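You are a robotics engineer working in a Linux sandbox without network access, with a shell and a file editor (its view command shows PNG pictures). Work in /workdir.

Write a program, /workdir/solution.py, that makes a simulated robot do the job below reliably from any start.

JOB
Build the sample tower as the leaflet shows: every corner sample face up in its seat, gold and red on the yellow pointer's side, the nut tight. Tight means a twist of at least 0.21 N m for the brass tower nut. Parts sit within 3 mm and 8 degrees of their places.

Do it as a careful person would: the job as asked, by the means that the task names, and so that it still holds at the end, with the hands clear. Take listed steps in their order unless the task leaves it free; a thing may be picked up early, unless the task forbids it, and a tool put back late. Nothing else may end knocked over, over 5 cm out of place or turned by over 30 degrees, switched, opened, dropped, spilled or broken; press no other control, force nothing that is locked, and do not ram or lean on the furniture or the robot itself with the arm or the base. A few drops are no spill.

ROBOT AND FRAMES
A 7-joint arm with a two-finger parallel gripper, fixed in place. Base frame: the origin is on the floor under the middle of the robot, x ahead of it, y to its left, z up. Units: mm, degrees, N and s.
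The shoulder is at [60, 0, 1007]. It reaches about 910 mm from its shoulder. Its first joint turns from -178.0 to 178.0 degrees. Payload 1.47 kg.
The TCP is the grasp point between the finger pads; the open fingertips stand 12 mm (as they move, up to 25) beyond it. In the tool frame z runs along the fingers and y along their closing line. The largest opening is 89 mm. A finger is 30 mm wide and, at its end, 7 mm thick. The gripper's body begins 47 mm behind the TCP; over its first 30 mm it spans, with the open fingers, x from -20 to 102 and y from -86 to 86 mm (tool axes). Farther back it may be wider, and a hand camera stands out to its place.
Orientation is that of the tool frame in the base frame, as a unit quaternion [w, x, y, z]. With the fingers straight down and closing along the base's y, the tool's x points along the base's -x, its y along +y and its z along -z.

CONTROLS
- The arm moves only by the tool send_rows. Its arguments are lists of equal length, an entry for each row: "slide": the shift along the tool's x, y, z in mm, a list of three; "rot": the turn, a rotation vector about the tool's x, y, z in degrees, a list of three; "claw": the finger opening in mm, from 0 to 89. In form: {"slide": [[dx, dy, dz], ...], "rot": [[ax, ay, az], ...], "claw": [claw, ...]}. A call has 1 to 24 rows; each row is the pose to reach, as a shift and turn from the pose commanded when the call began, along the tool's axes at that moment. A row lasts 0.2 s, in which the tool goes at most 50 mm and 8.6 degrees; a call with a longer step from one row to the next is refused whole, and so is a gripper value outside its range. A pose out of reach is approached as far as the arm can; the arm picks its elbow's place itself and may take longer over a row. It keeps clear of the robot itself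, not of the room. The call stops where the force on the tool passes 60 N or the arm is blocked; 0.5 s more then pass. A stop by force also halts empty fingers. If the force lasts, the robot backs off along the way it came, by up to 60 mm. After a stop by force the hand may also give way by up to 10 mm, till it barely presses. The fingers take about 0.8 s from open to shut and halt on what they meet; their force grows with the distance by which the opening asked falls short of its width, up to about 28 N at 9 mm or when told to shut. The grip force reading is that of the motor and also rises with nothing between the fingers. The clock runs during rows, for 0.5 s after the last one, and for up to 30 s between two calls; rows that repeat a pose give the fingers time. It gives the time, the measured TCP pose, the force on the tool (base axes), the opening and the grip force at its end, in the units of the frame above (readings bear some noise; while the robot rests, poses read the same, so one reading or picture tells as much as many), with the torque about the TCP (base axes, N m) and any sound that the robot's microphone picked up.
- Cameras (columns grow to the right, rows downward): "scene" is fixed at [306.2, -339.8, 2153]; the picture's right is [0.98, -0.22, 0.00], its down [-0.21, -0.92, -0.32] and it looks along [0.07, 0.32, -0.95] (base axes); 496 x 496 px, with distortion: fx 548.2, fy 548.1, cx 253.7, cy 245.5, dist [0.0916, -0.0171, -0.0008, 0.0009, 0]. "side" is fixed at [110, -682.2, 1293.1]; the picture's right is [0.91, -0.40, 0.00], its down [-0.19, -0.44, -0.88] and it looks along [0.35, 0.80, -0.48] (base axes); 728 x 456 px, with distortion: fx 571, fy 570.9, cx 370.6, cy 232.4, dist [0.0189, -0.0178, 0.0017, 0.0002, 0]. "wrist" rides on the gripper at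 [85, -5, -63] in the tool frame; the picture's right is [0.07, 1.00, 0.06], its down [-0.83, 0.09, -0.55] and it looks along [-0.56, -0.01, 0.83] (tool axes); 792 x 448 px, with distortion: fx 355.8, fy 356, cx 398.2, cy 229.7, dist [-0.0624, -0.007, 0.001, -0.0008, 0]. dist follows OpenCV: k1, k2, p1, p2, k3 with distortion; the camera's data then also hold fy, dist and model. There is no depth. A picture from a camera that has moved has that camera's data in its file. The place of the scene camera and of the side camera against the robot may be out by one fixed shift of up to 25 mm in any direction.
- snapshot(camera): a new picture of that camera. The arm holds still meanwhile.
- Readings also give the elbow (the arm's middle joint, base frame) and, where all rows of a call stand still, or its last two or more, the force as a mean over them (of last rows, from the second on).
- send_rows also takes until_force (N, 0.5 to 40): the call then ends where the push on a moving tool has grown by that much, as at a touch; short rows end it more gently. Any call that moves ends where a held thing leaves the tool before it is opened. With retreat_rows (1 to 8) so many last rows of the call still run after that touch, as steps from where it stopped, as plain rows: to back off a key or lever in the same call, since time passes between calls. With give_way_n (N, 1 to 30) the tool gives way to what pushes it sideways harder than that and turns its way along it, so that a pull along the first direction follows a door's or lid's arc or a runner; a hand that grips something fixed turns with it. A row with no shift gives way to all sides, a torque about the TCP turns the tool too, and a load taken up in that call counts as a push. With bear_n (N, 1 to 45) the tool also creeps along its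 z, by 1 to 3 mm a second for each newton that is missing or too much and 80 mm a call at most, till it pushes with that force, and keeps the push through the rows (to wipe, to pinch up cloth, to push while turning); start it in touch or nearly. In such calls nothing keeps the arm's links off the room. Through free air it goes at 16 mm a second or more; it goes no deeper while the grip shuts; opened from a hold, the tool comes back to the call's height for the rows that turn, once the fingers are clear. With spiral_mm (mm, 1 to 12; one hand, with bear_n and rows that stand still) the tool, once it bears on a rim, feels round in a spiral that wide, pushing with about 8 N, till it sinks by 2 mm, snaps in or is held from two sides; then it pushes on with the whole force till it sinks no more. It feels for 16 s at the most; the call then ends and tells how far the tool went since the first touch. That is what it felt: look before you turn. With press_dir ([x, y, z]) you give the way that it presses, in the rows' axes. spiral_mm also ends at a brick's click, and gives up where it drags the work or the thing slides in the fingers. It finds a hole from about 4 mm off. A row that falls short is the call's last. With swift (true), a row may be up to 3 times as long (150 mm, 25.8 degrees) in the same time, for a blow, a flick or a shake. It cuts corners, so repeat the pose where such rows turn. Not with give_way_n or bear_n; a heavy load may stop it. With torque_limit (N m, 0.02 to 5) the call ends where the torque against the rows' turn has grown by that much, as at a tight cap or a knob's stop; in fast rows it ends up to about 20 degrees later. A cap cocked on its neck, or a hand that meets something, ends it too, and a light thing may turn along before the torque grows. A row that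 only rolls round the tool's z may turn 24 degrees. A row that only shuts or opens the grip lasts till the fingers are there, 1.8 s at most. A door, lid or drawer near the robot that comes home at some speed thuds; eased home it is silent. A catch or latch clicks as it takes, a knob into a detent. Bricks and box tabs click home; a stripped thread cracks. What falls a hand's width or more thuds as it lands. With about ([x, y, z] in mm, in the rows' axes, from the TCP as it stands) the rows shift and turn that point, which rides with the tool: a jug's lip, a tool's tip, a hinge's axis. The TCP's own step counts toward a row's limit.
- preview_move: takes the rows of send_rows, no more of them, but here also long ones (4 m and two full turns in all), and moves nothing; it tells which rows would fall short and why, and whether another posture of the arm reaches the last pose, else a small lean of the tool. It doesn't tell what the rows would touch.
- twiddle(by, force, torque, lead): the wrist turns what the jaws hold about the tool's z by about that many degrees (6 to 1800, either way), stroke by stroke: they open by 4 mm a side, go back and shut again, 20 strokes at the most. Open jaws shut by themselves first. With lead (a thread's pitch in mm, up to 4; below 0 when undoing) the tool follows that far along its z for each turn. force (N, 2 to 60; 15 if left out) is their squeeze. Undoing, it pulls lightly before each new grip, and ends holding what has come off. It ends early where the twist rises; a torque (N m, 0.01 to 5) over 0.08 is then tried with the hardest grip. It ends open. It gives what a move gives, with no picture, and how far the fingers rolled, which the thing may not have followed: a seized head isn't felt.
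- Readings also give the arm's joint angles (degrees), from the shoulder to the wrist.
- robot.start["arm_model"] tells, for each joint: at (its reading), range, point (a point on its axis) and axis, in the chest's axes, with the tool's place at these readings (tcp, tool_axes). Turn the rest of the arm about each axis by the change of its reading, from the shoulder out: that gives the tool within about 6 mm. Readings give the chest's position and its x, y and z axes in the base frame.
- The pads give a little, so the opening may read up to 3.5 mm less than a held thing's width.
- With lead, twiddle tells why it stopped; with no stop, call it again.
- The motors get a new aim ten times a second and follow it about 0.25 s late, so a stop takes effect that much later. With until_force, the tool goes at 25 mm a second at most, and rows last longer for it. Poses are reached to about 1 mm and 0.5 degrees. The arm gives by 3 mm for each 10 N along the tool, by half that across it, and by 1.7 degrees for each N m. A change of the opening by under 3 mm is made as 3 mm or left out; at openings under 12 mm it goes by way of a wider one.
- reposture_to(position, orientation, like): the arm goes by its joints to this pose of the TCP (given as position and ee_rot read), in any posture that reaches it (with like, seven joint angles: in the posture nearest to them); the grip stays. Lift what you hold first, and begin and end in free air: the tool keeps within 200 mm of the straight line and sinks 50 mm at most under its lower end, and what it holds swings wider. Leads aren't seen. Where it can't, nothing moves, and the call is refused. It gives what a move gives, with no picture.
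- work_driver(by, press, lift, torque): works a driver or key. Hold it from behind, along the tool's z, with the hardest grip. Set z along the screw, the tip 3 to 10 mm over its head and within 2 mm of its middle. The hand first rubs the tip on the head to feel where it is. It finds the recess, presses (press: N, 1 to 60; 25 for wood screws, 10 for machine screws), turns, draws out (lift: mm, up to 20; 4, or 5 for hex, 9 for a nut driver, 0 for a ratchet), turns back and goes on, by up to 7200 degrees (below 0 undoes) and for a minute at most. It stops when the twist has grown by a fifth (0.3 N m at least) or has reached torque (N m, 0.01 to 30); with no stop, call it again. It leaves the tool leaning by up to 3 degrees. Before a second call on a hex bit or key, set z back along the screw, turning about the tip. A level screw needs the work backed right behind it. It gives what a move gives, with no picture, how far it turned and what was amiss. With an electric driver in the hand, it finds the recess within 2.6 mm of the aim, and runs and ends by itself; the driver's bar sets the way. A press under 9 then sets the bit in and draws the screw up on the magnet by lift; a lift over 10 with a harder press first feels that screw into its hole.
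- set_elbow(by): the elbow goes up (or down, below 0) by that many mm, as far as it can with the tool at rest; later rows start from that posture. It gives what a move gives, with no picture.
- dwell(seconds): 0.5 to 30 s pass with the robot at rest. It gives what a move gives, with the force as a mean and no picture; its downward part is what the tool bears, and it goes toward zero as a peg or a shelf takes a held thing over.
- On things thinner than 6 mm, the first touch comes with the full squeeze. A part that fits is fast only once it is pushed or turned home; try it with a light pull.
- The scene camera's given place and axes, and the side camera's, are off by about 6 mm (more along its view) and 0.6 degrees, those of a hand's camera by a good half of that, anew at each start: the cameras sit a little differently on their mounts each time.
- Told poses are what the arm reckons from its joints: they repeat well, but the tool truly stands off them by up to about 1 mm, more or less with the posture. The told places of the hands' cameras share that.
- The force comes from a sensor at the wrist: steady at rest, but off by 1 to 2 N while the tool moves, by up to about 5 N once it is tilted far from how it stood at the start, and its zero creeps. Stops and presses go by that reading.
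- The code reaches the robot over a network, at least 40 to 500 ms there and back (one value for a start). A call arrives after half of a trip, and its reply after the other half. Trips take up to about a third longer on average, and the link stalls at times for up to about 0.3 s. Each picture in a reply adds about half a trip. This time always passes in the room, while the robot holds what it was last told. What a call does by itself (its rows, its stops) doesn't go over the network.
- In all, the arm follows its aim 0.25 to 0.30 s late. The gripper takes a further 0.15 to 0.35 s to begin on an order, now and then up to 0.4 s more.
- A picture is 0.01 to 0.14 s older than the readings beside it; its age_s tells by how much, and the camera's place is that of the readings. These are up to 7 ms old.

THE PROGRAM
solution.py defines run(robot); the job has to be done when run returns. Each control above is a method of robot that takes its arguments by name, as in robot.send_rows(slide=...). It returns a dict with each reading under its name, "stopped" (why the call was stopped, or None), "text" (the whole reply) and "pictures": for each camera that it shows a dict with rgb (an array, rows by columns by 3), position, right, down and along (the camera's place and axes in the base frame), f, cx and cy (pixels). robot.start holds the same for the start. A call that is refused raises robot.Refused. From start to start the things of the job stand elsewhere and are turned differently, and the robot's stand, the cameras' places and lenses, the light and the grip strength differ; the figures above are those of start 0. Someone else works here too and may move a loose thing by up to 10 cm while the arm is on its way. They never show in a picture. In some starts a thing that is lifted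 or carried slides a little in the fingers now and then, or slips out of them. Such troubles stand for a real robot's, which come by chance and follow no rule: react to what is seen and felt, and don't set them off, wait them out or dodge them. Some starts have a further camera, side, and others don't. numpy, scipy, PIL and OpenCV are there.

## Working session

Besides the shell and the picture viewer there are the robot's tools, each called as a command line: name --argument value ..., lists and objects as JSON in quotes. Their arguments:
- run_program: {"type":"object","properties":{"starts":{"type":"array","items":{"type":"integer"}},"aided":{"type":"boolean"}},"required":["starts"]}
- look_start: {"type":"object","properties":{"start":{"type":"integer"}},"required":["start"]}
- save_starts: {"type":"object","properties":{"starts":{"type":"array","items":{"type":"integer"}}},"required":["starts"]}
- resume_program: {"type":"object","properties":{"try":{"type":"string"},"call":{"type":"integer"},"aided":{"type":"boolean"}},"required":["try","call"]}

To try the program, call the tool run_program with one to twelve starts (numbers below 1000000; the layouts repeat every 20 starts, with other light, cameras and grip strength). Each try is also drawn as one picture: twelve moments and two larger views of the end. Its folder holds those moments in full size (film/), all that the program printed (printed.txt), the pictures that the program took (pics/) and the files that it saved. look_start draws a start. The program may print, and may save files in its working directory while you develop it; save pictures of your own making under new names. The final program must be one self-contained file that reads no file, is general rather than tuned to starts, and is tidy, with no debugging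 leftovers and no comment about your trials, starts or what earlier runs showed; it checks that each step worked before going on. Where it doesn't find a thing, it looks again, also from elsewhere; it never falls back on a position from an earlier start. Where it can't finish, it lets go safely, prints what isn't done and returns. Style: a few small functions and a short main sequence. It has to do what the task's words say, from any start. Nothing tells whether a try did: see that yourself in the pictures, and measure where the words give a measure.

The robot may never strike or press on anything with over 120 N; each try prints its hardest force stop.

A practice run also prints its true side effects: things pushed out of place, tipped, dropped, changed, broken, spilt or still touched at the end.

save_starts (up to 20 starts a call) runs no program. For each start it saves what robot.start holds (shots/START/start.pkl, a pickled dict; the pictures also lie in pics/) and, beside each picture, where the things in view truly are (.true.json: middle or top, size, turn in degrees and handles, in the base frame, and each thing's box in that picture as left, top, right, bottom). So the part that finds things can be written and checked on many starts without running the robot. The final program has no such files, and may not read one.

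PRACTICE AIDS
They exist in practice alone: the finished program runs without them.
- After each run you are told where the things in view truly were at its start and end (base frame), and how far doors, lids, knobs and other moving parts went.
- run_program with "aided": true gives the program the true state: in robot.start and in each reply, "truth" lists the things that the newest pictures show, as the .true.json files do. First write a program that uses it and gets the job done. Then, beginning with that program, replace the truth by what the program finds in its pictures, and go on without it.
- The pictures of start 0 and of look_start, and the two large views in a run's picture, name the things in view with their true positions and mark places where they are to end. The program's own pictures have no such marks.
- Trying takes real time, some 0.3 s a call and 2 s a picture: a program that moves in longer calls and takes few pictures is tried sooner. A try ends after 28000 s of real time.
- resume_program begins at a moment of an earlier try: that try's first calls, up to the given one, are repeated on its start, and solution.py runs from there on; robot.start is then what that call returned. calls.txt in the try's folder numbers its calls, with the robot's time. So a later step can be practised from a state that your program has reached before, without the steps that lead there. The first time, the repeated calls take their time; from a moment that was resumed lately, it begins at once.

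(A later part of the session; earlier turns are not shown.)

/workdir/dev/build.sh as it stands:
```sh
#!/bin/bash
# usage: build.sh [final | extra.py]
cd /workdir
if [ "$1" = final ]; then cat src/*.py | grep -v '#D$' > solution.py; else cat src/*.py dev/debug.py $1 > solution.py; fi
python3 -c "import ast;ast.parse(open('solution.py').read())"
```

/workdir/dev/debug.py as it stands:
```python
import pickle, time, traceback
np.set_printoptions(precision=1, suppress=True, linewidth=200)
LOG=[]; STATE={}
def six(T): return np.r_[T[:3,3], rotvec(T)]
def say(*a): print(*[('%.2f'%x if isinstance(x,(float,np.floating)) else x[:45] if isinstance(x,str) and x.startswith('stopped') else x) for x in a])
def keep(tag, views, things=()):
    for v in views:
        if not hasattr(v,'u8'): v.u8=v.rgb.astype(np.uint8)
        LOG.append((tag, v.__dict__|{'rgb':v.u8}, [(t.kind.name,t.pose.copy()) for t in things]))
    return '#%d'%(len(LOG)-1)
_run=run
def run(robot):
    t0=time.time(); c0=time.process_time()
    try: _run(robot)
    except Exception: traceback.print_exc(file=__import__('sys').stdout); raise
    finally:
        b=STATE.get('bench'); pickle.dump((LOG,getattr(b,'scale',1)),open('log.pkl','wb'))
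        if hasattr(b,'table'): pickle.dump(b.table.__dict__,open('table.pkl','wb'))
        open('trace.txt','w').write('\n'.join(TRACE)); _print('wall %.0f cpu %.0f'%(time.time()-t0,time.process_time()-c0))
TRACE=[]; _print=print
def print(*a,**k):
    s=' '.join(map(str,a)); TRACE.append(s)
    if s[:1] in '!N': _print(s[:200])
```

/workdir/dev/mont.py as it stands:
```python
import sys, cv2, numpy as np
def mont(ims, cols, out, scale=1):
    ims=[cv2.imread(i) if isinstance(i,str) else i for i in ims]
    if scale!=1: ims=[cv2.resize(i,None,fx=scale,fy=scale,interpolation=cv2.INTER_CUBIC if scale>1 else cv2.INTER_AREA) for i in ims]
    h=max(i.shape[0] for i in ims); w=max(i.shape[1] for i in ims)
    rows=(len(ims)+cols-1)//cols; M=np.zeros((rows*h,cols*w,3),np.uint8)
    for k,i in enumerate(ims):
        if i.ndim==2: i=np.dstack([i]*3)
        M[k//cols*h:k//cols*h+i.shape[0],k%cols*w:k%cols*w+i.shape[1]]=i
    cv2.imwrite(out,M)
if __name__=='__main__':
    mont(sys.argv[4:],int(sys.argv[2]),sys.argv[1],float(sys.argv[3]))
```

```bash
cd /workdir; cat src/f_arm.py src/g_plan.py
```

```text
# ---------------------------------------------------------------- the arm

WRIST = 247.0          # from the TCP back to the wrist
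REACH = 712.0          # from the shoulder to the wrist


def split(pose):
    """A tool pose's heading, and its lean as a rotation vector in the heading's axes."""
    lean = swing(Z, -pose[:3, 2])
    heading = bearing((turn(-lean) @ pose)[:3, 0])
    return heading, apply(turn(-Z * heading), lean)


def between(a, b, share):
    pose = a @ turn(rotvec(inv(a) @ b) * share)
    pose[:3, 3] += (b - a)[:3, 3] * share
    return pose


def line(start, end, step=40.0):
    distance, angle = apart(start, end)
    count = int(max(distance / step, angle / 7.2)) + 1
    return [between(start, end, k / count) for k in range(1, count + 1)]


class Arm:
    """The robot, commanded by poses in the base frame."""

    def __init__(self, robot):
        self.robot = robot
        self.model = {key: np.array(value) for key, value in robot.start["arm_model"].items()}
        self.chest = np.array(robot.start["chest position"])
        self.shoulder = self.chest + self.model["point"][0]
        self.mount_error = np.zeros(6)
        self.claw = min(89.0, robot.start["gripper_width"])
        self.note(robot.start)
        self.mount = inv(self.pose) @ self.look().told

    def note(self, reply):
        w, *v = reply["ee_rot"]
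        self.pose = shift(*reply["position"]) @ turn(unit(np.array(v)) * 2 * np.degrees(np.arctan2(np.linalg.norm(v), w)))
        self.force, self.torque = np.array(reply["ft_force"]), np.array(reply["torque"])
        self.opening, self.joints, self.reply = reply["gripper_width"], np.array(reply["joint angles"]), reply
        return reply

    def look(self):
        picture = self.robot.snapshot(camera="wrist")["pictures"]["wrist"]
        return View(picture, self.pose, self.opening, self.mount_error)

    def forward(self, joints):
        """The tool's pose, and the joints' axes and places, at these joint angles."""
        pose, axes, points = shift(*self.chest), [], []
        for axis, point, angle in zip(self.model["axis"], self.model["point"], joints - self.model["at"]):
            axes.append(pose[:3, :3] @ axis)
            points.append(apply(pose, point))
            pose = pose @ shift(*point) @ turn(axis * angle) @ shift(*-point)
        pose = pose @ shift(*self.model["tcp"])
        pose[:3, :3] = pose[:3, :3] @ self.model["tool_axes"].T
        return pose, np.array(axes), np.array(points)

    def posture(self, pose):
        """Joint angles that reach the pose with the elbow straight up, or None."""
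        if not 200 < np.linalg.norm(apply(pose, -WRIST * Z) - self.shoulder) < REACH:
            return None
        azimuth, _, _, heading = self.polar(pose)[:4]
        joints, free = np.array([azimuth, 15, 0, 95, 0, 70, -heading]), [0, 1, 3, 4, 5, 6]
        for _ in range(30):
            at, axes, points = self.forward(joints)
            miss = np.r_[(pose - at)[:3, 3] / 300, np.radians(rotvec(pose @ inv(at)))]
            if np.abs(miss).max() < 2e-3:
                return wrap(joints)
            rates = np.c_[np.cross(axes, at[:3, 3] - points) / 300, axes][free]
            step = np.degrees(np.linalg.solve(rates @ rates.T + 1e-4 * np.eye(6), rates @ miss))
            joints[free] += step * min(1, 25 / np.abs(step).max())
        return None

    def polar(self, pose):
        """A pose as the wrist's azimuth and radius, the TCP's height, heading against azimuth, and lean."""
        wrist = apply(pose, -WRIST * Z) - self.shoulder
        heading, lean = split(pose)
        return np.r_[bearing(wrist), np.hypot(*wrist[:2]), pose[2, 3], wrap(heading - bearing(wrist)), lean]

    def unpolar(self, polar):
        azimuth, radius, height, heading = polar[:4]
        pose = shift(*self.shoulder) @ turn(Z * azimuth) @ shift(radius) @ turn(Z * heading) @ turn(polar[4:])
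        pose = pose @ FINGERS_DOWN @ shift(z=WRIST)
        pose[2, 3] = height
        return pose

    def arc(self, start, end):
        """Rows from one pose to another that swing round the shoulder and keep the last joint in its range."""
        a, b = self.polar(start), self.polar(end)
        for polar, joints in ((a, self.joints), (b, self.posture(end))):
            if joints is not None:
                polar[3] = wrap(polar[3] + joints[6]) - joints[6]
        probe = [self.unpolar(p) for p in np.linspace(a, b, 21)]
        count = int(20 * (np.array([apart(p, q) for p, q in zip(probe, probe[1:])]) / (40, 7.2)).max()) + 1
        return [self.unpolar(p) for p in np.linspace(a, b, count + 1)[1:]]

    def follow(self, poses, claw=None, **options):
        self.claw = self.claw if claw is None else float(claw)
        for first in range(0, len(poses), 24):
            rows = [inv(self.pose) @ pose for pose in poses[first:first + 24]]
            reply = self.note(self.robot.send_rows(slide=[row[:3, 3].tolist() for row in rows],
                                                   rot=[rotvec(row).tolist() for row in rows],
                                                   claw=[self.claw] * len(rows), **options))
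            if reply["stopped"]:
                break
        return reply

    def move(self, end, claw=None, step=40.0, **options):
        return self.follow(line(self.pose, end, step), claw, **options)

    def straighten(self):
        """Brings the elbow back on top if it has swung aside."""
        joints = self.posture(self.pose)
        if abs(self.joints[2]) > 15 and joints is not None:
            self.note(self.robot.reposture_to(position=self.reply["position"], orientation=self.reply["ee_rot"], like=joints.tolist()))


# ---------------------------------------------------------------- choosing grasps

THREADING_LEAN = 35.0          # lets the rod pass the gripper's body

Grasp = collections.namedtuple("Grasp", "cost start hold width goal")      # hold: the hand in the part's frame


def hand_boxes(opening):
    """Fingers, body, cable box, camera and wrist."""
    return np.array(finger_boxes(opening) + [
        ((-22, -52, -77), (22, 52, -47)), ((-36, -52, -150), (36, 52, -77)), ((-56, -21, -128), (0, 21, -89)),
        ((0, -26, -125), (102, 26, -70)), ((0, -26, -125), (115, 26, -84)), ((-55, -55, -300), (55, 55, -150))])


def clearance(hand, boxes, points):
    """The least distance from the points to the boxes that ride on the hand; below zero inside."""
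    local = apply(inv(hand), points)
    local = local[((local > boxes[:, 0].min(0) - 30) & (local < boxes[:, 1].max(0) + 30)).all(1), None]
    out = np.maximum(boxes[:, 0] - local, local - boxes[:, 1])
    return (np.linalg.norm(out.clip(0), axis=-1) + out.max(-1).clip(None, 0)).min(initial=30.0)


def lowest(hand, boxes):
    return hand[2, 3] + (boxes * hand[2, :3]).min(1).sum(1).min()


def grips(kind):
    """Where a part can be held: (frame between the pads, its y along their closing line; width; cost)."""
    if kind.form == "sample":
        length, width, _ = np.array(SAMPLES[kind.size]) * kind.scale
        side, inner = (length - width) / 2, length / 2 - width - 18.5
        ways = [((inner, side, 8.5), 0, width, 1.0), ((side, inner, 8.5), 90, width, 1.0),
                ((0, side, 8.5), 90, length, 0.0), ((side, 0, 8.5), 0, length, 0.0)]
    else:
        heights, width, step = {"tier": ([16], 2 * HUB, 90), "header": ([17], 20.7, 180),
                                "sleeve": ([12.5, 17], 24.6, 15), "nut": ([8], 29.6, 15)}[kind.form]
        ways = [(Z * height * kind.scale, angle, width * kind.scale, cost)
                for cost, height in enumerate(heights) for angle in range(0, 180, step)]
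    return [(shift(*point) @ turn(Z * (angle + flip)), width, cost) for point, angle, width, cost in ways for flip in (0, 180)]


def finger_floor(kind, pose, seated):
    """How low the fingertips may go beside a part."""
    if kind.form == "tier":
        return pose[2, 3] + PLATE * kind.scale + 1.8
    if kind.form == "sample" and seated:
        return pose[2, 3] + FENCE_TOP * kind.scale + 1.0
    return apply(pose, kind.blob.corners)[:, 2].min() + 2.5


def deepest(aims, floors, width):
    """The shift from the pads' aim to the TCP that takes a part deepest, the fingertips above the floors."""
    def depth(aside):
        return min([9] + [(aim[2, 3] - floor - 16 * abs(aim[2, 0]) - aside * aim[2, 0]) / -aim[2, 2]
                          for aim, floor in zip(aims, floors)])

    aside = max((0, 3, -3, 6, -6, 8, -8), key=lambda aside: depth(aside) - 0.055 * aside ** 2)
    return shift(-aside, 0, depth(aside) - fingertip(width)), depth(aside)


class Planner:
    """Rates poses of the hand among obstacles; the lower the cost the better."""

    def __init__(self, arm, obstacles, clutter):
        self.arm, self.obstacles, self.clutter, self.known = arm, obstacles, clutter, {}

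    def room(self, hand, opening):
        boxes = hand_boxes(opening)
        return clearance(hand, boxes, self.obstacles[self.obstacles[:, 2] > lowest(hand, boxes) - 0.8])

    def cost(self, hand, opening):
        key = (hand.round(2) + 0.0).tobytes(), opening
            self.known[key] = self.rate(hand, opening)

    def rate(self, hand, opening):
        joints = self.arm.posture(hand)
        if joints is None or abs(joints[6]) > 170 or abs(joints[4]) > 110 or joints[5] < 10 or joints[3] < 35:
            return np.inf
        forearm = np.linspace(*self.arm.forward(joints)[2][[3, 5]], 12)
        over_rod = np.linalg.norm(forearm - self.obstacles[self.obstacles[:, 2].argmax()], axis=1).min()
        return (np.interp(self.room(hand, opening), (-20, -2, 0, 2, 6, 15), (200, 30, 5, 1.5, 0.2, 0))
                + np.interp(clearance(hand, hand_boxes(opening), self.clutter), (-50, 0, 15, 30), (40, 4, 0.5, 0))
                + 30 * ramp(over_rod, 95, 60) ** 2 + 2 * ramp(abs(joints[6]), 110, 170) ** 2
                + 2 * ramp(joints[5], 20, 10) + ramp(joints[3], 135, 170) + ramp(joints[3], 50, 35))

    def grasp(self, part, goals, leans, seated):
        """The best way to take a part to one of the goals, with one of these leans of the hand against it."""
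        best, floor = Grasp(np.inf, None, None, None, None), finger_floor(part.kind, goals[0], seated)
        slant = 0.1 + np.radians(apart(part.pose, levelled(part).pose)[1])
        for twin in part.kind.twins:
            pose = part.pose @ twin
            floors = finger_floor(part.kind, pose, False), floor
            for (frame, width, cost), lean in itertools.product(grips(part.kind), leans):
                aim = frame @ turn(Y * lean) @ FINGERS_DOWN
                aims = pose @ aim, goals[0] @ aim
                if any(at[2, 2] > -0.5 or abs(at[2, 1]) > slant for at in aims):
                    continue
                back, depth = deepest(aims, floors, width)
                cost += 8 * ramp(depth, 2, -2) + self.cost(aims[0] @ back, width + 6) if depth > -2 else np.inf
                for goal in goals if cost < best.cost else ():
                    total = cost + self.cost(goal @ aim @ back, width + 4)
                    if total < best.cost:
                        best = Grasp(total, pose, aim @ back, width, goal)
        return best
```

```bash
cd /workdir; cat src/h_bench.py
```

```text
# ---------------------------------------------------------------- the bench: what stands where

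LOOKOUTS = ((78, 500), (55, 640), (45, 440), (25, 620), (15, 420), (-5, 600), (-15, 440), (-45, 420))   # azimuth, radius
SIDES = ((-60, 0), (60, 0), (0, 0), (-110, 0), (110, 0), (-40, -25), (40, -25), (0, -30), (0, -55))     # heading, lean


def raised(pose, by):
    return shift(z=by) @ pose


class Bench:
    """The arm, the loose parts, the tower so far, and the part in the hand (posed in the tool's frame)."""

    def __init__(self, robot):
        self.arm = Arm(robot)
        self.loose, self.tower, self.held, self.grasp = [], [], None, None
        self.clutter = self.ledge = np.zeros((0, 3))
        self.last_seen = {}

    @property
    def needed(self):
        return [self.kit[name] for name in STEPS[len(self.tower) - 1:]]

    def planner(self, without=None):
        points = [thing.points for thing in self.loose + self.tower if thing is not without]
        return Planner(self.arm, np.vstack(points + [self.ledge]), self.clutter)

    # ---- moving about

    def travel(self, goal, claw=None):
        """Goes over to a pose, clear of the parts and well clear of the rod, and comes down on it gently."""
        arm, obstacles = self.arm, self.planner().obstacles[::3]
        boxes = hand_boxes(max(arm.opening, claw or 0))
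        if self.held:
            boxes = np.r_[boxes, [(self.held.points.min(0), self.held.points.max(0))]]
        if self.tower:
            berth = np.mgrid[-100:101:25, -100:101:25, 15:191:25].reshape(3, -1).T * self.tower[0].kind.scale
            obstacles = np.r_[obstacles, apply(self.tower[0].pose, berth[np.hypot(*berth.T[:2]) < 105])]
        poses = [arm.pose] + arm.arc(arm.pose, goal)
        heights = [next((pose[2, 3] + up for up in range(0, 300, 15) if clearance(raised(pose, up), boxes, obstacles) > 19), 0)
                   for pose in poses]
        heights = ndimage.maximum_filter1d(heights, 3)
        heights = np.minimum(np.maximum.accumulate(heights), np.maximum.accumulate(heights[::-1])[::-1])
        way = [arm.pose] + [raised(pose, height - pose[2, 3]) for pose, height in zip(poses, heights)]
        stopped = arm.follow([row for a, b in zip(way, way[1:]) for row in line(a, b, 45)], claw)["stopped"]
        if not stopped and apart(arm.pose, goal)[0] > 3:
            stopped = arm.move(goal, until_force=10)["stopped"]
        if stopped or max(apart(arm.pose, goal)) > 5:
            raise Trouble(f"the arm did not get where it should ({stopped})")

    def go_to_lookout(self, azimuth, radius):
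        self.travel(hand_at(self.arm.shoulder + apply(turn(Z * azimuth), (radius, 0, 78)), azimuth, -30), 89)
        self.arm.straighten()

    def stand_back(self):
        self.go_to_lookout(bearing(self.arm.pose[:3, 3] - self.arm.shoulder), 400)

    # ---- looking

    def overview(self, offset=0):
        """Views of the whole table from high up."""
        views = []
        for azimuth, radius in LOOKOUTS:
            self.go_to_lookout(azimuth + offset, radius + 4 * offset)
            views.append(self.arm.look())
        return views

    def viewpoints(self, point, sides, distance):
        """Free poses from which the camera faces a point, each as near to that distance as may be."""
        planner, poses = self.planner(), []
        for heading, lean in sides:
            hand = hand_at((0, 0, 0), heading + bearing(point - self.arm.shoulder), lean)
            tries = (shift(*point - apply(hand @ self.arm.mount, Z * (distance + extra))) @ hand for extra in (0, 40, 80, 130))
            poses += itertools.islice((p for p in tries if planner.cost(p, 89) < 1.5 and planner.room(p, 89) > 25), 1)
        return poses

    def look_from(self, poses):
        views, poses = [], sorted(poses, key=lambda pose: self.arm.polar(pose)[3] * np.sign(self.arm.joints[6]))
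        for pose in poses:
            self.travel(pose, 89)
            views.append(self.arm.look())
        return views

    def views_of(self, point, count=2, distance=210):
        """Looks at a point from near by, and from sides as different as can be reached."""
        def merit(poses):
            rays = [(pose @ self.arm.mount)[:3, 3] - point for pose in poses]
            angle = min(np.linalg.norm(swing(*pair)) for pair in itertools.combinations(rays, 2))
            return min(angle, 45) - sum(0.1 * np.linalg.norm(ray) + 8 * (unit(ray)[2] > 0.97) for ray in rays)

        poses = self.viewpoints(point, SIDES, distance)
        return self.look_from(max(itertools.combinations(poses, count), key=merit, default=poses))

    def tops(self, views):
        return [TopView(view, self.table) for view in views]

    def survey(self):
        """Finds the table, the foot and the parts, and calibrates the camera and the kit's size on a tier."""
        arm, self.kit, views = self.arm, make_kit(1.015), []
        for offset in (0, 10, -10):
            views += self.overview(offset)
            self.table = Table(views, arm.shoulder)
            tiers = find_things(self.tops(views), [self.kit[size + " tier"] for size in SIZES])
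            if len(tiers) > 1:
                self.table.learn(views, tiers)
                foot = max((top.foot_guess(self.kit["foot"]) for top in self.tops(views)), key=lambda guess: guess.score)
                if foot.score > 0.2:
                    break
        else:
            raise Trouble("the foot and the tiers were not found")
        self.loose, self.tower = tiers, [foot]
        self.clutter = self.table.clutter(self.tops(views), tiers + [foot])
        self.calibrate(min(tiers, key=lambda tier: abs(np.linalg.norm((tier.middle - arm.shoulder)[:2]) - 450)), views)
        foot, *tiers = [refit(Thing(self.kit[t.kind.name], t.pose), views, (4, 4, 4, 0, 0, 3)) for t in [foot] + tiers]
        tops = self.tops(views)
        samples = find_things(tops[::-1], [kind for kind in self.needed if kind.form == "sample"], tiers + [foot])
        parts = find_things(tops, [kind for kind in self.needed if not kind.size], samples + tiers + [foot])
        self.loose, self.tower = tiers + parts + samples, [foot]
        self.clutter = self.table.clutter(tops, self.loose + self.tower)
        self.table.learn_mats([tiers + parts, samples])
        say('found', len(self.loose), [(t.kind.name, round(float(t.score), 2)) for t in self.loose if t.score < .74], keep('survey', views, self.loose))  #D

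    def calibrate(self, tier, far_views):
        views = sorted(far_views, key=lambda view: -view.shows(tier.points).mean())[:2]
        poses = self.viewpoints(tier.middle, ((-120, 0), (120, 0), (0, -35)), 250)
        poses += self.viewpoints(tier.middle, ((-90, -30), (-60, 0), (0, 0), (60, 0), (90, 20)), 185)
        close = self.look_from(poses)
        error, seen, scale = self_calibrate(tier, views + close)
        say("cal", len(close), error, "%.3f" % scale, seen.score, 'f', close[0].focal[0], self.arm.mount[:3, 3], keep("cal", close, [seen]))  #D
        self.arm.mount_error[:], self.kit, self.table.level = error, make_kit(scale), seen.pose[2, 3]
        self.scale = scale

    def inspect(self, point):
        """Looks closely round a point and brings the map of loose parts up to date there."""
        tops = self.tops(self.views_of(point))
        self.loose = find_things(tops, self.needed, self.tower, self.loose)
        grid = level_grid(point[:2] - 90, 60, 3.0, self.table.level).reshape(-1, 3)
        votes = sum(top.sample(top.uncovered(self.loose) * (0.3 - top.masks["table"]), grid) for top in tops)
        self.ledge = grid[ndimage.binary_opening(np.broadcast_to(votes > 0, len(grid)).reshape(60, 60), iterations=2).ravel()]
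        say(' inspect', point, len(self.loose), '/', len(self.needed), keep('inspect', [top.view for top in tops], self.loose))  #D

    def locate(self, kind):
        """Finds a loose part of this kind and measures it from near by."""
        for attempt in range(9):
            believed = [thing for thing in self.loose if thing.kind is kind]
            if believed:
                self.last_seen[kind] = max(believed, key=lambda thing: thing.score - 0.001 * tilt(thing.pose)).middle
            if kind not in self.last_seen:
                self.ledge = self.ledge[:0]
                self.loose = find_things(self.tops(self.overview(wrap(7 * attempt, 24))), self.needed, self.tower, self.loose)
                say('! overview for', kind.name, len(self.loose))  #D
                continue
            point = self.last_seen.pop(kind)
            self.inspect(point)
            near = [t for t in self.loose if t.kind is kind and np.linalg.norm(t.middle - point) < 40]
            if near:
                say(kind.name, 'at', near[0].pose[:3, 3], 'tilt', tilt(near[0].pose), near[0].score)  #D
                return near[0]
            say('! not there', kind.name, point)  #D
        raise Trouble(f"the {kind.name} was not found")

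    # ---- keeping track of the tower

    @property
    def top_floor(self):
        """The top tier and what is on it."""
        tiers = [k for k, thing in enumerate(self.tower) if thing.kind.form == "tier"]
        return self.tower[tiers[-1]:] if tiers else []

    def tower_move(self, views, spread, start=np.eye(4), screens=()):
        """How the tower has moved from where it is believed to be, and how well that fits the views."""
        tower = {thing: Thing(thing.kind, start @ thing.pose) for thing in self.tower}
        marks = [tower[thing] for thing in self.tower[:1] + self.top_floor if thing.kind.form != "sample"]
        frame = shift(*marks[0].pose[:3, 3])
        move, support = refit_together(marks, views, spread, frame, list(tower.values()) + list(screens))
        return move @ start, support

    def measure_tower(self, count=2):
        """Measures the tower from several sides, first searching for it if it has been moved; returns the views."""
        for attempt in range(4):
            top = apply(self.tower[0].pose, Z * max(110, self.tower[-1].pose[2, 3] - self.tower[0].pose[2, 3]))
            views = self.views_of(top, count, 230 + 40 * attempt)
            move, support = self.tower_move(views, (2, 2, 0.5 if self.tower[1:] else 2, 0, 0, 1.5))
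            supports = [self.tower_move([view], (0.7, 0.7, 0.5, 0, 0, 0.3), move)[1] for view in views]
            say('  tower', six(inv(self.tower[0].pose) @ move @ self.tower[0].pose), *supports, keep('tower', views, [Thing(t.kind, move @ t.pose) for t in self.tower[:1] + self.top_floor]))  #D
            found = min(supports) > 0.5
            if not found:
                starts = [shift(x, y) for x in range(-100, 101, 20) for y in range(-100, 101, 20) if np.hypot(x, y) < 115]
                move, support = max((self.tower_move(views[-1:], (8, 8, 0, 0, 0, 8), start) for start in starts), key=lambda m: m[1])
                say('! tower search', six(inv(self.tower[0].pose) @ move @ self.tower[0].pose), support)  #D
            for thing in self.tower if support > 0.4 else ():
                thing.pose = move @ thing.pose
            if found:
                return views
        raise Trouble("the tower was not found")
```

```bash
cd /workdir; cat src/i_task.py
```

```text
# ---------------------------------------------------------------- picking up and putting down

def pick(bench, part, grasp):
    arm = bench.arm
    room = bench.planner(part).room(grasp.start @ grasp.hold, grasp.width + 6)
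    bench.travel(raised(grasp.start @ grasp.hold, 38), min(89, grasp.width + np.clip(3 + room, 6, 14)))
    others = [thing for thing in bench.loose if 0 < np.linalg.norm(thing.middle - part.middle) < 150]
    view = arm.look()
    seen = refit(Thing(part.kind, grasp.start), [view], (0.8, 0.8, 0.4, 0, 0, 0.8), screens=others)
    say('  pre', six(inv(grasp.start @ grasp.hold) @ seen.pose @ grasp.hold), seen.score, 'room', room, keep('pre', [view], [seen]))  #D
    if seen.score < 0.45 or apart(seen.pose, grasp.start)[0] > 4:
        raise Trouble(f"the {part.kind.name} is no longer where it was")
    hand = seen.pose @ grasp.hold
    reply = arm.move(hand, until_force=5)
    say('  down', reply['stopped'], six(inv(hand) @ arm.pose), arm.joints.round())  #D
    if apart(arm.pose, hand)[0] > 3:
        raise Trouble(f"the fingers met something beside the {part.kind.name}")
    arm.follow([arm.pose if reply["stopped"] else hand] * 3, 0)
    if abs(arm.opening - grasp.width) > 4:
        raise Trouble(f"the fingers did not close on the {part.kind.name}")
    bench.loose.remove(part)
    bench.held, bench.grasp = Thing(part.kind, inv(arm.pose) @ seen.pose), grasp
    if arm.move(raised(arm.pose, 38), step=13)["stopped"] or not holding(bench):
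        raise Trouble(f"the {part.kind.name} was not lifted")


def holding(bench):
    return bench.held is not None and bench.arm.opening > bench.grasp.width - 5


def in_hand(bench, view):
    """Measures how the held part sits in the fingers, and returns it as it stands in the room."""
    arm, kind = bench.arm, bench.held.kind
    part = Thing(kind, arm.pose @ bench.held.pose)
    frame = shift(*apply(arm.pose, Z * fingertip(arm.opening))) @ turn(Z * split(arm.pose)[0])
    spread = np.array((0.8, 0.6, 3, 0.7, 2, 0.7) if kind.period else (0.2, 0.6, 3, 0.3, 0.5, 0))
    seen = refit(part, [view], spread, frame)
    if seen.score < 0.65:
        wide = refit(refit(part, [view], (4, 0.6, 4, 1, 8, 1), frame), [view], spread, frame)
        seen = wide if wide.score > seen.score + 0.08 else seen
    d = six(inv(frame) @ seen.pose @ inv(part.pose) @ frame)  #D
    say('! slid ' + kind.name if np.abs(d).max() > 2.5 else '  inhand', d, seen.score, arm.opening, keep('inhand', [view], [seen]))  #D
    if not holding(bench) or seen.score < 0.4:
        raise Trouble(f"the {kind.name} does not sit in the fingers")
    bench.held.pose = inv(arm.pose) @ seen.pose
    return seen


def lower(bench, goal, past, force=5):
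    """Takes the held part straight toward a pose and a little past it, till it touches; returns the way left."""
    reply = bench.arm.move(raised(goal, -past) @ inv(bench.held.pose), until_force=force)
    say('  lower', bool(reply['stopped']), six(inv(goal) @ bench.arm.pose @ bench.held.pose), bench.arm.force)  #D
    if not holding(bench):
        raise Trouble(f"the {bench.held.kind.name} slipped out")
    return (bench.arm.pose @ bench.held.pose - goal)[2, 3]


def feel_for_hole(arm, width):
    p = arm.pose  #D
    reply = arm.follow([arm.pose] * 2, bear_n=8, spiral_mm=width, press_dir=(-arm.pose[2, :3]).tolist())
    say('! spiral', reply['stopped'], (arm.pose - p)[:3, 3], arm.force)  #D


def release(bench, gap):
    arm = bench.arm
    arm.follow([arm.pose] * 4, min(89, max(arm.opening, bench.grasp.width) + gap))
    bench.held = None
    arm.move(raised(arm.pose, 15) @ shift(z=-25), step=12)


def put_down(bench, pose):
    """Sets the held part down on the table."""
    kind = bench.held.kind
    bench.travel(raised(pose, 30) @ inv(bench.held.pose))
    lower(bench, pose, 10)
    bench.loose.append(Thing(kind, bench.arm.pose @ bench.held.pose, 0.8))
    release(bench, 8)


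def plan(bench, part):
    """The best grasp that takes a part straight to the tower."""
    lean = THREADING_LEAN if part.kind.form in ("sleeve", "tier") else 0
    return bench.planner(part).grasp(part, places(bench, part.kind), [lean], True)


def plan_regrasp(bench, part):
    """A grasp that sets a part down where, or how, it can be taken better."""
    kind, planner, best = part.kind, bench.planner(part), (np.inf, None)
    lean = THREADING_LEAN if kind.form in ("sleeve", "tier") else 0
    standing = np.vstack([thing.points for thing in bench.loose + bench.tower if thing is not part] + [bench.clutter])[::2]
    box = np.array([(kind.blob.corners.min(0), kind.blob.corners.max(0))])
    spots = bench.table.flat_spots(kind.radius, bench.tower[0].pose[2, 3])
    spots = spots[cKDTree(standing[:, :2]).query(spots[:, :2])[0] > max(0.7 * kind.radius + 8, min(kind.radius + 30, 70))]
    way = np.abs(np.linalg.norm((spots - bench.arm.shoulder)[:, :2], axis=1) - 500) + 0.3 * np.linalg.norm(spots - part.middle, axis=1)
    for spot in spots[np.argsort(way)[:60]]:
        for angle in range(0, kind.period or 360, 15 if kind.form == "tier" else 45):
            pose = shift(*spot) @ turn(Z * angle)
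            if clearance(pose, box, standing * (1, 1, 0) + Z * spot[2]) > 7:
                onward = planner.grasp(Thing(kind, pose), places(bench, kind), [lean], True).cost
                if onward < best[0]:
                    grasp = planner.grasp(part, [pose], (0, -25, 25, -40, -50), False)
                    best = min(best, (onward + grasp.cost, grasp), key=lambda pair: pair[0])
        if best[0] < 2.5:
            break
    return best


# ---------------------------------------------------------------- building

def seat(kind, tier_pose, foot):
    """Where a sample belongs on its tier."""
    quarters = round(bearing((inv(tier_pose) @ foot.pose)[:2, 0]) / 90)
    way_out = (TIERS[kind.size][0] - 3.37 - SAMPLES[kind.size][0] / 2) * kind.scale
    return tier_pose @ turn(Z * (90 * quarters + SEAT_TURNS[kind.colour])) @ shift(way_out, way_out, PLATE * kind.scale)


def places(bench, kind):
    """The equally good poses that a part may have on the tower."""
    foot = bench.tower[0]
    if kind.form == "sample":
        return [levelled(Thing(kind, seat(kind, bench.top_floor[0].pose, foot))).pose]
    height = FOOT_TOP * kind.scale + sum(t.kind.height for t in bench.tower[1:] if t.kind.form != "sample")
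    return [foot.pose @ shift(z=height) @ turn(Z * angle) for angle in range(90, 450, kind.period or 15)]


def above_rod(bench, goal, gap):
    foot = bench.tower[0]
    return raised(goal, foot.pose[2, 3] + foot.kind.height + gap - goal[2, 3])


def aim_at_rod(bench):
    """Brings the held part just over the rod's top; returns its place on the tower as seen from there."""
    goal = bench.grasp.goal
    bench.travel(above_rod(bench, goal, 32) @ inv(bench.held.pose))
    view = bench.arm.look()
    part = in_hand(bench, view)
    if part.kind.form != "tier":          # a tier hides the tower
        move, support = bench.tower_move([view], (0.7, 0.7, 0.3, 0, 0, 0.2), screens=[part])
        say('  rod', (move @ goal - goal)[:3, 3], support, keep('rod', [view], bench.tower[:1] + bench.top_floor))  #D
        if support < 0.45:
            raise Trouble("the tower is no longer where it was")
        goal = move @ goal
    lower(bench, above_rod(bench, goal, 4), 0)
    return goal


def thread(bench):
    """Slides the held part down the rod and lets it go at the bottom."""
    arm, kind, goal = bench.arm, bench.held.kind, aim_at_rod(bench)
    for _ in range(4):
        left = lower(bench, goal, 2, 6)
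        if left < 12 and (left > 2.5 or kind.form == "tier"):
            view = arm.look()
            part = in_hand(bench, view)
            left = (part.pose - goal)[2, 3]
            rod = refit(bench.tower[0], [view], (1, 1, 0.3, 0, 0, 0.2), screens=[part] + bench.tower[1:])
            say('  on rod', rod.score, keep('onrod', [view], [rod]))  #D
            if kind.form == "tier" and rod.score < 0.3:
                raise Trouble(f"the {kind.name} missed the rod")
        if left < 2.5:
            release(bench, 10)
            return goal
        feel_for_hole(arm, 4)
    raise Trouble(f"the {kind.name} does not go down the rod")


def lay(bench):
    """Lowers the held sample into its seat, measured anew on the way down."""
    arm, kind, (tier, *placed) = bench.arm, bench.held.kind, bench.top_floor
    bench.travel(raised(bench.grasp.goal, 40) @ inv(bench.held.pose))
    for attempt in range(4):
        view = arm.look()
        seen = refit(tier, [view], (1, 1, 0.3, 0.4, 0.4, 1), screens=[in_hand(bench, view), bench.tower[0]] + placed)
        goal = seat(kind, seen.pose, bench.tower[0])
        say('  tier', six(inv(bench.grasp.goal) @ goal), seen.score, keep('tier', [view], [seen]))  #D
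        if seen.score < 0.5:
            raise Trouble("the tower is no longer where it was")
        if attempt and lower(bench, goal, 0.7) < 2:
            release(bench, 5)
            return goal
        lower(bench, goal, -9)
    raise Trouble(f"the {kind.name} does not go into its seat")


def run_down(arm):
    """Spins the nut down its thread with a light grip."""
    for _ in range(5):
        reply = arm.note(arm.robot.twiddle(by=1800, force=8, torque=0.07, lead=PITCH))
        say('  twiddle', reply.get('fingers rolled'), reply['stopped'], arm.pose[:3, 3], arm.force)  #D
        if reply["stopped"]:
            return
    raise Trouble("the nut does not run down")


def tighten(bench, goal):
    """Twists the nut tight, twice over, pressing the tower onto the table so that it does not turn along."""
    arm, felt = bench.arm, 0
    for limit in (0.36, 0.36, 0.34, 0.32, 0.30, 0.28, 0.27, 0.26):
        azimuth, _, _, heading = arm.polar(arm.pose)[:4]
        point = *arm.pose[:2, 3], goal[2, 3] + 4 + fingertip(bench.grasp.width)
        hand = hand_at(point, azimuth + np.clip(wrap(heading + arm.joints[6]) - arm.joints[6], -90, 120))
        arm.follow(arm.arc(arm.pose, hand), 45)
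        arm.follow([hand] * 4, 0)
        arm.follow([arm.pose] * 3, bear_n=8)
        reply = arm.follow([arm.pose @ turn(Z * 1.2 * k) for k in range(1, 25)], bear_n=8, torque_limit=limit)
        say('  tighten', limit, reply['stopped'], six(inv(hand) @ arm.pose), arm.force, '%.2f' % arm.torque[2], arm.opening)  #D
        felt += "torque" in (reply["stopped"] or "") and abs(arm.opening - bench.grasp.width) < 4
        arm.follow([arm.pose] * 4, 45)
        if felt == 2:
            break
    arm.move(raised(arm.pose, 50), step=15)
    if not felt:
        raise Trouble("the nut does not come tight")


def screw(bench):
    goal = aim_at_rod(bench)
    if lower(bench, goal, -4) > 9 * bench.scale:
        feel_for_hole(bench.arm, 3)
    bench.held = None
    run_down(bench.arm)
    tighten(bench, goal)
    return goal


def check(bench, kind, goal):
    """Looks whether the part just let go sits in its place, and counts it to the tower if so."""
    part = Thing(kind, goal)
    bench.tower.append(part)
    try:
        views = bench.measure_tower()
        if kind.form == "sample":
            tier = bench.top_floor[0]
            tier.pose = refit(tier, views, (0.7, 0.7, 0.5, 1, 1, 1.5), screens=[t for t in bench.tower if t is not tier]).pose
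            part.pose = seat(kind, tier.pose, bench.tower[0])
            say('  tier on foot', six(inv(bench.tower[0].pose) @ tier.pose))  #D
    finally:
        bench.tower.pop()
    seen = refit(part, views, (1.5, 1.5, 2, 2, 2, 2), screens=bench.tower)
    say('  CHECK', six(inv(part.pose) @ seen.pose), seen.score, keep('check', views[:1], [seen]))  #D
    if seen.score < 0.5 or not kind.alike(part.pose, seen.pose, 2.5, 4.5):
        bench.last_seen[kind] = seen.middle
        raise Trouble(f"the {kind.name} is not in its place")
    bench.tower.append(seen)


def install(bench, kind):
    for _ in range(4):
        part = bench.locate(kind)
        grasp = plan(bench, part)
        cost, detour = plan_regrasp(bench, part) if grasp.cost > 7 else (np.inf, None)
        say('  plan', grasp.cost, grasp.width, cost)  #D
        if grasp.cost < min(cost + 4, 30):
            pick(bench, part, grasp)
            return check(bench, kind, {"sample": lay, "nut": screw}.get(kind.form, thread)(bench))
        if cost > 30:
            break
        say('! regrasp', kind.name, detour.goal[:3, 3])  #D
        pick(bench, part, detour)
        put_down(bench, detour.goal)
    raise Trouble(f"there is no way to take the {kind.name}")


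def back_off(bench):
    """Puts back what the hand still holds, or else notes where it was lost, and withdraws."""
    arm = bench.arm
    arm.note(arm.robot.dwell(seconds=1.0))
    if holding(bench):
        try:
            put_down(bench, bench.grasp.start)
        except Trouble:
            arm.note(arm.robot.dwell(seconds=1.0))
    if holding(bench):
        arm.move(raised(arm.pose, -300), until_force=4)
    if bench.held:
        bench.last_seen[bench.held.kind] = np.r_[apply(arm.pose, bench.held.middle)[:2], bench.table.level]
        bench.held = None
    arm.follow([arm.pose] * 3, min(89, arm.opening + 6))
    bench.stand_back()


def run(robot):
    bench = Bench(robot)
    STATE['bench'] = bench  #D
    failures = 0
    try:
        bench.survey()
        bench.measure_tower(3)
        while bench.needed and failures < 3:
            try:
                if abs(bench.arm.joints[2]) > 60:
                    bench.stand_back()
                install(bench, bench.needed[0])
                failures = 0
            except Trouble as trouble:
                say('!', bench.arm.reply['t'], bench.needed[0].name, ':', trouble, bench.arm.pose[:3, 3], bench.arm.opening)  #D
                failures += 1
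                back_off(bench)
                bench.measure_tower()
    except Trouble as trouble:
        print("Not finished:", trouble)
    bench.stand_back()
    if STEPS[len(bench.tower[1:]):]:
        print("Not done:", ", ".join(STEPS[len(bench.tower[1:]):]))
```

```bash
cd /workdir; dev/build.sh; cat dev/show.py dev/common.py; nproc; free -g; ls runs | tail
```

```text
exec(open('dev/common.py').read())
def load(run):
    L,s=pickle.load(open(glob.glob(f'runs/{run}*/log.pkl')[0],'rb')); kit=make_kit(s); out=[]
    for tag,d,th in L:
        v=View.__new__(View); v.__dict__.update(d); v.rgb=v.rgb.astype(np.float32); out.append((tag,v,[Thing(kit[n],P) for n,P in th]))
    return out,kit
if __name__=='__main__':
    L,kit=load(sys.argv[1]); print(' '.join(f'{i}:{t}' for i,(t,_,_) in enumerate(L)) if len(sys.argv)<3 else '')
    ims=[]
    for a in sys.argv[2:]:
        tag,v,th=L[int(a.rstrip('c'))]; im=sq(draw(v,screens_of(th),crop=a.endswith('c')),560); cv2.putText(im,f'{a} {tag}',(5,18),0,.6,(0,0,255),2); ims.append(im)
    if ims: mont(ims,min(3,len(ims)),'v/a.png')
import pickle, sys, time, glob, json
sys.path.insert(0,'dev')
from mont import mont
for f in sorted(glob.glob('src/*.py')): exec(compile(open(f).read(),f,'exec'))
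np.set_printoptions(precision=2,suppress=True,linewidth=170)
def sq(im,n=480):
    f=n/max(im.shape[:2]); return cv2.resize(im,None,fx=f,fy=f,interpolation=cv2.INTER_AREA if f<1 else cv2.INTER_CUBIC)
def draw(view,items,S=3,crop=True,pad=15):
    im=cv2.resize(view.rgb[:,:,::-1].astype(np.uint8),None,fx=S,fy=S,interpolation=cv2.INTER_CUBIC); A=[np.zeros((0,2))]
    for shape,T in items:
        e=Edges(view,shape,inv(view.pose)@T,3,())
        for p,w in zip(e.pixels,e.weights):
            if w>0.05: cv2.circle(im,tuple(np.round(((p+.5)*S-.5)*16).astype(int)),14,(255,255,0) if w>.5 else (255,0,255),-1,cv2.LINE_AA,4)
        A.append(e.pixels)
    A=np.vstack(A)
    if crop and len(A):
        a=np.maximum(A.min(0)-pad,0).astype(int)*S; b=(A.max(0)+pad).astype(int)*S; im=im[a[1]:b[1],a[0]:b[0]]
    return im
def truth_of(i):
    T={}
    for f in glob.glob(f'shots/{i%20}/pics/*.true.json'):
        for t in json.load(open(f))['things']: T[(t['name'],tuple(t['centre']))]=t
    out=[]
    for t in T.values():
        n=t['name'].replace('corner ','').replace('black ','').replace('tower ','')
        P=shift(*t['centre'])@turn(Z*(t['yaw']+(180 if 'sample' in n else 270 if n=='foot' else 0)))@shift(-14.5*t['size'][2]/190 if n=='foot' else 0,0,-t['size'][2]/2)
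        out.append((n,P,t['tilt']))
        if n=='foot': s=t['size'][2]/190.
    return out,s
class Fake:
    def __init__(s,i): s.start=pickle.load(open(f'shots/{i}/start.pkl','rb'))
def start_view(i):
    r=Fake(i); a=Arm(r); return View(r.start['pictures']['wrist'],a.pose,a.opening,np.zeros(6))
def log_views(path,err=None):
    log,tr=pickle.load(open(path,'rb')); err=np.zeros(6) if err is None else err
    return [(t,View(p,h,o,err)) for t,p,h,o in log]
def crops(tops,thing,n=4,size=150,r=35):
    ims=[]
    for t in sorted(tops,key=lambda t:-t.overlap(thing,t.valid.astype(np.float32))[1]**4/np.linalg.norm(t.eye-thing.middle))[:n]:
        x,y=t.cells(thing.middle).astype(int); s=np.s_[max(y-r,0):y+r,max(x-r,0):x+r]
        if t.valid[s].size==0: continue
        b=t.stamp(thing.kind.blob,thing.pose); m=t.masks[thing.kind.colour]
        ims+=[sq((t.rgb.clip(0,255)*(0.3+0.7*t.valid[...,None]))[s][::-1,:,::-1].astype(np.uint8),size),sq((np.dstack([m,m,b])[s][::-1]*255).astype(np.uint8),size)]
    return ims+[np.zeros((size,size,3),np.uint8)]*(2*n-len(ims))
2
               total        used        free      shared  buff/cache   available
Mem:               3           0           3           0           0           3
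Swap:              0           0           0
009_start114
009_start121
009_start44
009_start9
010_start0
011_start0
012_start0
013_start0
014_start0
015_start0
```

run_program --starts '[1,2]'

```text
start 1: the program ran to its end; ended at 1288 s after 547 calls; force stops 0; side effects: none; picture: runs/016_start1/film.png
truly, at the start (base frame, mm): tower foot middle [418.0, 158.0, 838.0], turned -63.0 degrees; black sleeve middle [198.0, 588.0, 759.0], turned -118.0 degrees; large tier middle [434.0, 528.0, 759.0], turned 85.0 degrees; large gold corner sample middle [388.0, -37.0, 757.0], turned 152.0 degrees; large red corner sample middle [581.0, 34.0, 757.0], turned 1.0 degrees; large blue corner sample middle [487.0, 17.0, 757.0], turned -56.0 degrees; large white corner sample middle [303.0, -8.0, 757.0], turned 146.0 degrees; black sleeve middle [208.0, 524.0, 759.0], turned 36.0 degrees; medium tier middle [267.0, 357.0, 759.0], turned 98.0 degrees; medium gold corner sample middle [357.0, -131.0, 756.0], turned -39.0 degrees; medium red corner sample middle [557.0, -78.0, 756.0], turned 8.0 degrees; medium blue corner sample middle [501.0, -139.0, 756.0], turned -51.0 degrees; medium white corner sample middle [427.0, -123.0, 756.0], turned -39.0 degrees; black sleeve middle [205.0, 466.0, 759.0], turned 122.0 degrees; small tier middle [434.0, 353.0, 759.0], turned 155.0 degrees; small gold corner sample middle [451.0, -202.0, 756.0], turned -71.0 degrees
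truly, at the end (base frame, mm): tower foot middle [418.0, 160.0, 838.0], turned -64.0 degrees; black sleeve middle [431.0, 167.0, 769.0], turned 0.0 degrees; large tier middle [431.0, 166.0, 793.0], turned -154.0 degrees; large gold corner sample middle [370.0, 187.0, 796.0], turned -65.0 degrees; large red corner sample middle [409.0, 104.0, 796.0], turned 26.0 degrees; large blue corner sample middle [492.0, 144.0, 796.0], turned 116.0 degrees; large white corner sample middle [452.0, 227.0, 796.0], turned -154.0 degrees; black sleeve middle [431.0, 167.0, 864.0], turned -72.0 degrees; medium tier middle [431.0, 166.0, 840.0], turned 117.0 degrees; medium gold corner sample middle [382.0, 182.0, 843.0], turned -62.0 degrees; medium red corner sample middle [415.0, 116.0, 843.0], turned 27.0 degrees; medium blue corner sample middle [481.0, 151.0, 843.0], turned 117.0 degrees; medium white corner sample middle [447.0, 216.0, 843.0], turned -153.0 degrees; black sleeve middle [431.0, 166.0, 816.0], turned 93.0 degrees; small tier middle [431.0, 166.0, 888.0], turned -154.0 degrees; small gold corner sample middle [394.0, 179.0, 890.0], turned -64.0 degrees
! slid large blue sample [-3.7  0.6  2.1 -0.2 -0.7 -0. ] 0.85 71.70 #49
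! slid sleeve [-1.2 -0.  -2.9  0.7 -8.   0. ] 0.82 25.20 #79
! spiral None [ -0.7   2.3 -79.8] [ 0.6 -0.1  0. ]
! 501.20 medium tier : the medium tier was not lifted [272.9 357.4 821.9] 0.00
! slid medium white sample [-0.4 -0.3 -1.5 -0.2 -3.5  0.4] 0.70 57.50 #101
! slid medium gold sample [ 0.9  0.1  2.9 -0.1 -0.1  0. ] 0.75 57.50 #131
wall 1051 cpu 72

start 2: the program ran to its end; ended at 610 s after 222 calls; force stops 0; side effects: none; picture: runs/016_start2/film.png
truly, at the start (base frame, mm): tower foot middle [545.0, 250.0, 847.0], turned -178.0 degrees; black sleeve middle [477.0, 682.0, 769.0], turned 6.0 degrees; large tier middle [655.0, 591.0, 769.0], turned 86.0 degrees; large gold corner sample middle [618.0, 32.0, 765.0], turned -47.0 degrees; large red corner sample middle [540.0, 49.0, 765.0], turned -29.0 degrees; large blue corner sample middle [445.0, 4.0, 765.0], turned 123.0 degrees; large white corner sample middle [686.0, 23.0, 765.0], turned -97.0 degrees; black sleeve middle [577.0, 486.0, 769.0], turned -50.0 degrees; medium tier middle [476.0, 428.0, 769.0], turned 89.0 degrees; medium gold corner sample middle [617.0, -66.0, 765.0], turned -77.0 degrees; medium red corner sample middle [456.0, -95.0, 765.0], turned 146.0 degrees; medium blue corner sample middle [676.0, -113.0, 765.0], turned 159.0 degrees; medium white corner sample middle [525.0, -109.0, 765.0], turned 121.0 degrees; black sleeve middle [474.0, 524.0, 769.0], turned 28.0 degrees; small tier middle [683.0, 428.0, 769.0], turned -176.0 degrees; small gold corner sample middle [463.0, -212.0, 764.0], turned 149.0 degrees
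truly, at the end (base frame, mm): tower foot middle [545.0, 250.0, 847.0], turned -178.0 degrees; black sleeve middle [477.0, 681.0, 769.0], turned 13.0 degrees; large tier middle [655.0, 591.0, 769.0], turned 86.0 degrees; large gold corner sample middle [618.0, 32.0, 765.0], turned -47.0 degrees; large red corner sample middle [540.0, 49.0, 765.0], turned -29.0 degrees; large blue corner sample middle [445.0, 4.0, 765.0], turned 123.0 degrees; large white corner sample middle [686.0, 23.0, 765.0], turned -97.0 degrees; black sleeve middle [577.0, 486.0, 769.0], turned -50.0 degrees; medium tier middle [476.0, 428.0, 769.0], turned 89.0 degrees; medium gold corner sample middle [617.0, -66.0, 765.0], turned -77.0 degrees; medium red corner sample middle [456.0, -95.0, 765.0], turned 146.0 degrees; medium blue corner sample middle [676.0, -113.0, 765.0], turned 159.0 degrees; medium white corner sample middle [525.0, -109.0, 765.0], turned 121.0 degrees; black sleeve middle [474.0, 524.0, 769.0], turned 28.0 degrees; small tier middle [683.0, 428.0, 769.0], turned -176.0 degrees; small gold corner sample middle [463.0, -212.0, 764.0], turned 149.0 degrees
! not there sleeve [476.6 684.  770.1]
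! not there sleeve [581.1 480.9 767.5]
! not there sleeve [472.2 686.7 766. ]
! not there sleeve [581.3 480.6 767.5]
! not there sleeve [472.  686.6 766.6]
! not there sleeve [581.3 480.7 767.5]
! not there sleeve [472.  687.  766.2]
! not there sleeve [581.4 480.4 767.3]
! 265.90 sleeve : the arm did not get where it should (None) [ 525.4  349.6 1008.7] 25.60
! not there sleeve [581.5 480.3 767. ]
! not there sleeve [471.6 686.6 766.1]
! not there sleeve [581.3 480.7 767.2]
! not there sleeve [471.7 687.  766. ]
! not there sleeve [581.2 480.9 767.1]
! not there sleeve [471.1 688.  764.9]
! not there sleeve [581.1 480.8 767.4]
! not there sleeve [471.5 687.  765.8]
! not there sleeve [581.2 480.9 767.1]
! 413.00 sleeve : the sleeve was not found [571.2 432.6 875.1] 88.40
! not there sleeve [471.8 686.5 766. ]
! not there sleeve [580.9 481.1 767.5]
! not there sleeve [471.3 687.5 765.7]
! not there sleeve [580.9 481.1 767.4]
! not there sleeve [471.9 686.7 766.1]
! not there sleeve [581.1 480.7 766.9]
! not there sleeve [472.1 686.6 766.2]
! not there sleeve [581.1 480.6 767. ]
! 574.40 sleeve : the arm did not get where it should (None) [ 523.9  341.2 1010.4] 25.20
Not done: sleeve, large tier, large white sample, large blue sample, large red sample, large gold sample, sleeve, medium tier, medium white sample, medium blue sample, medium red sample, medium gold s
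wall 482 cpu 188
```

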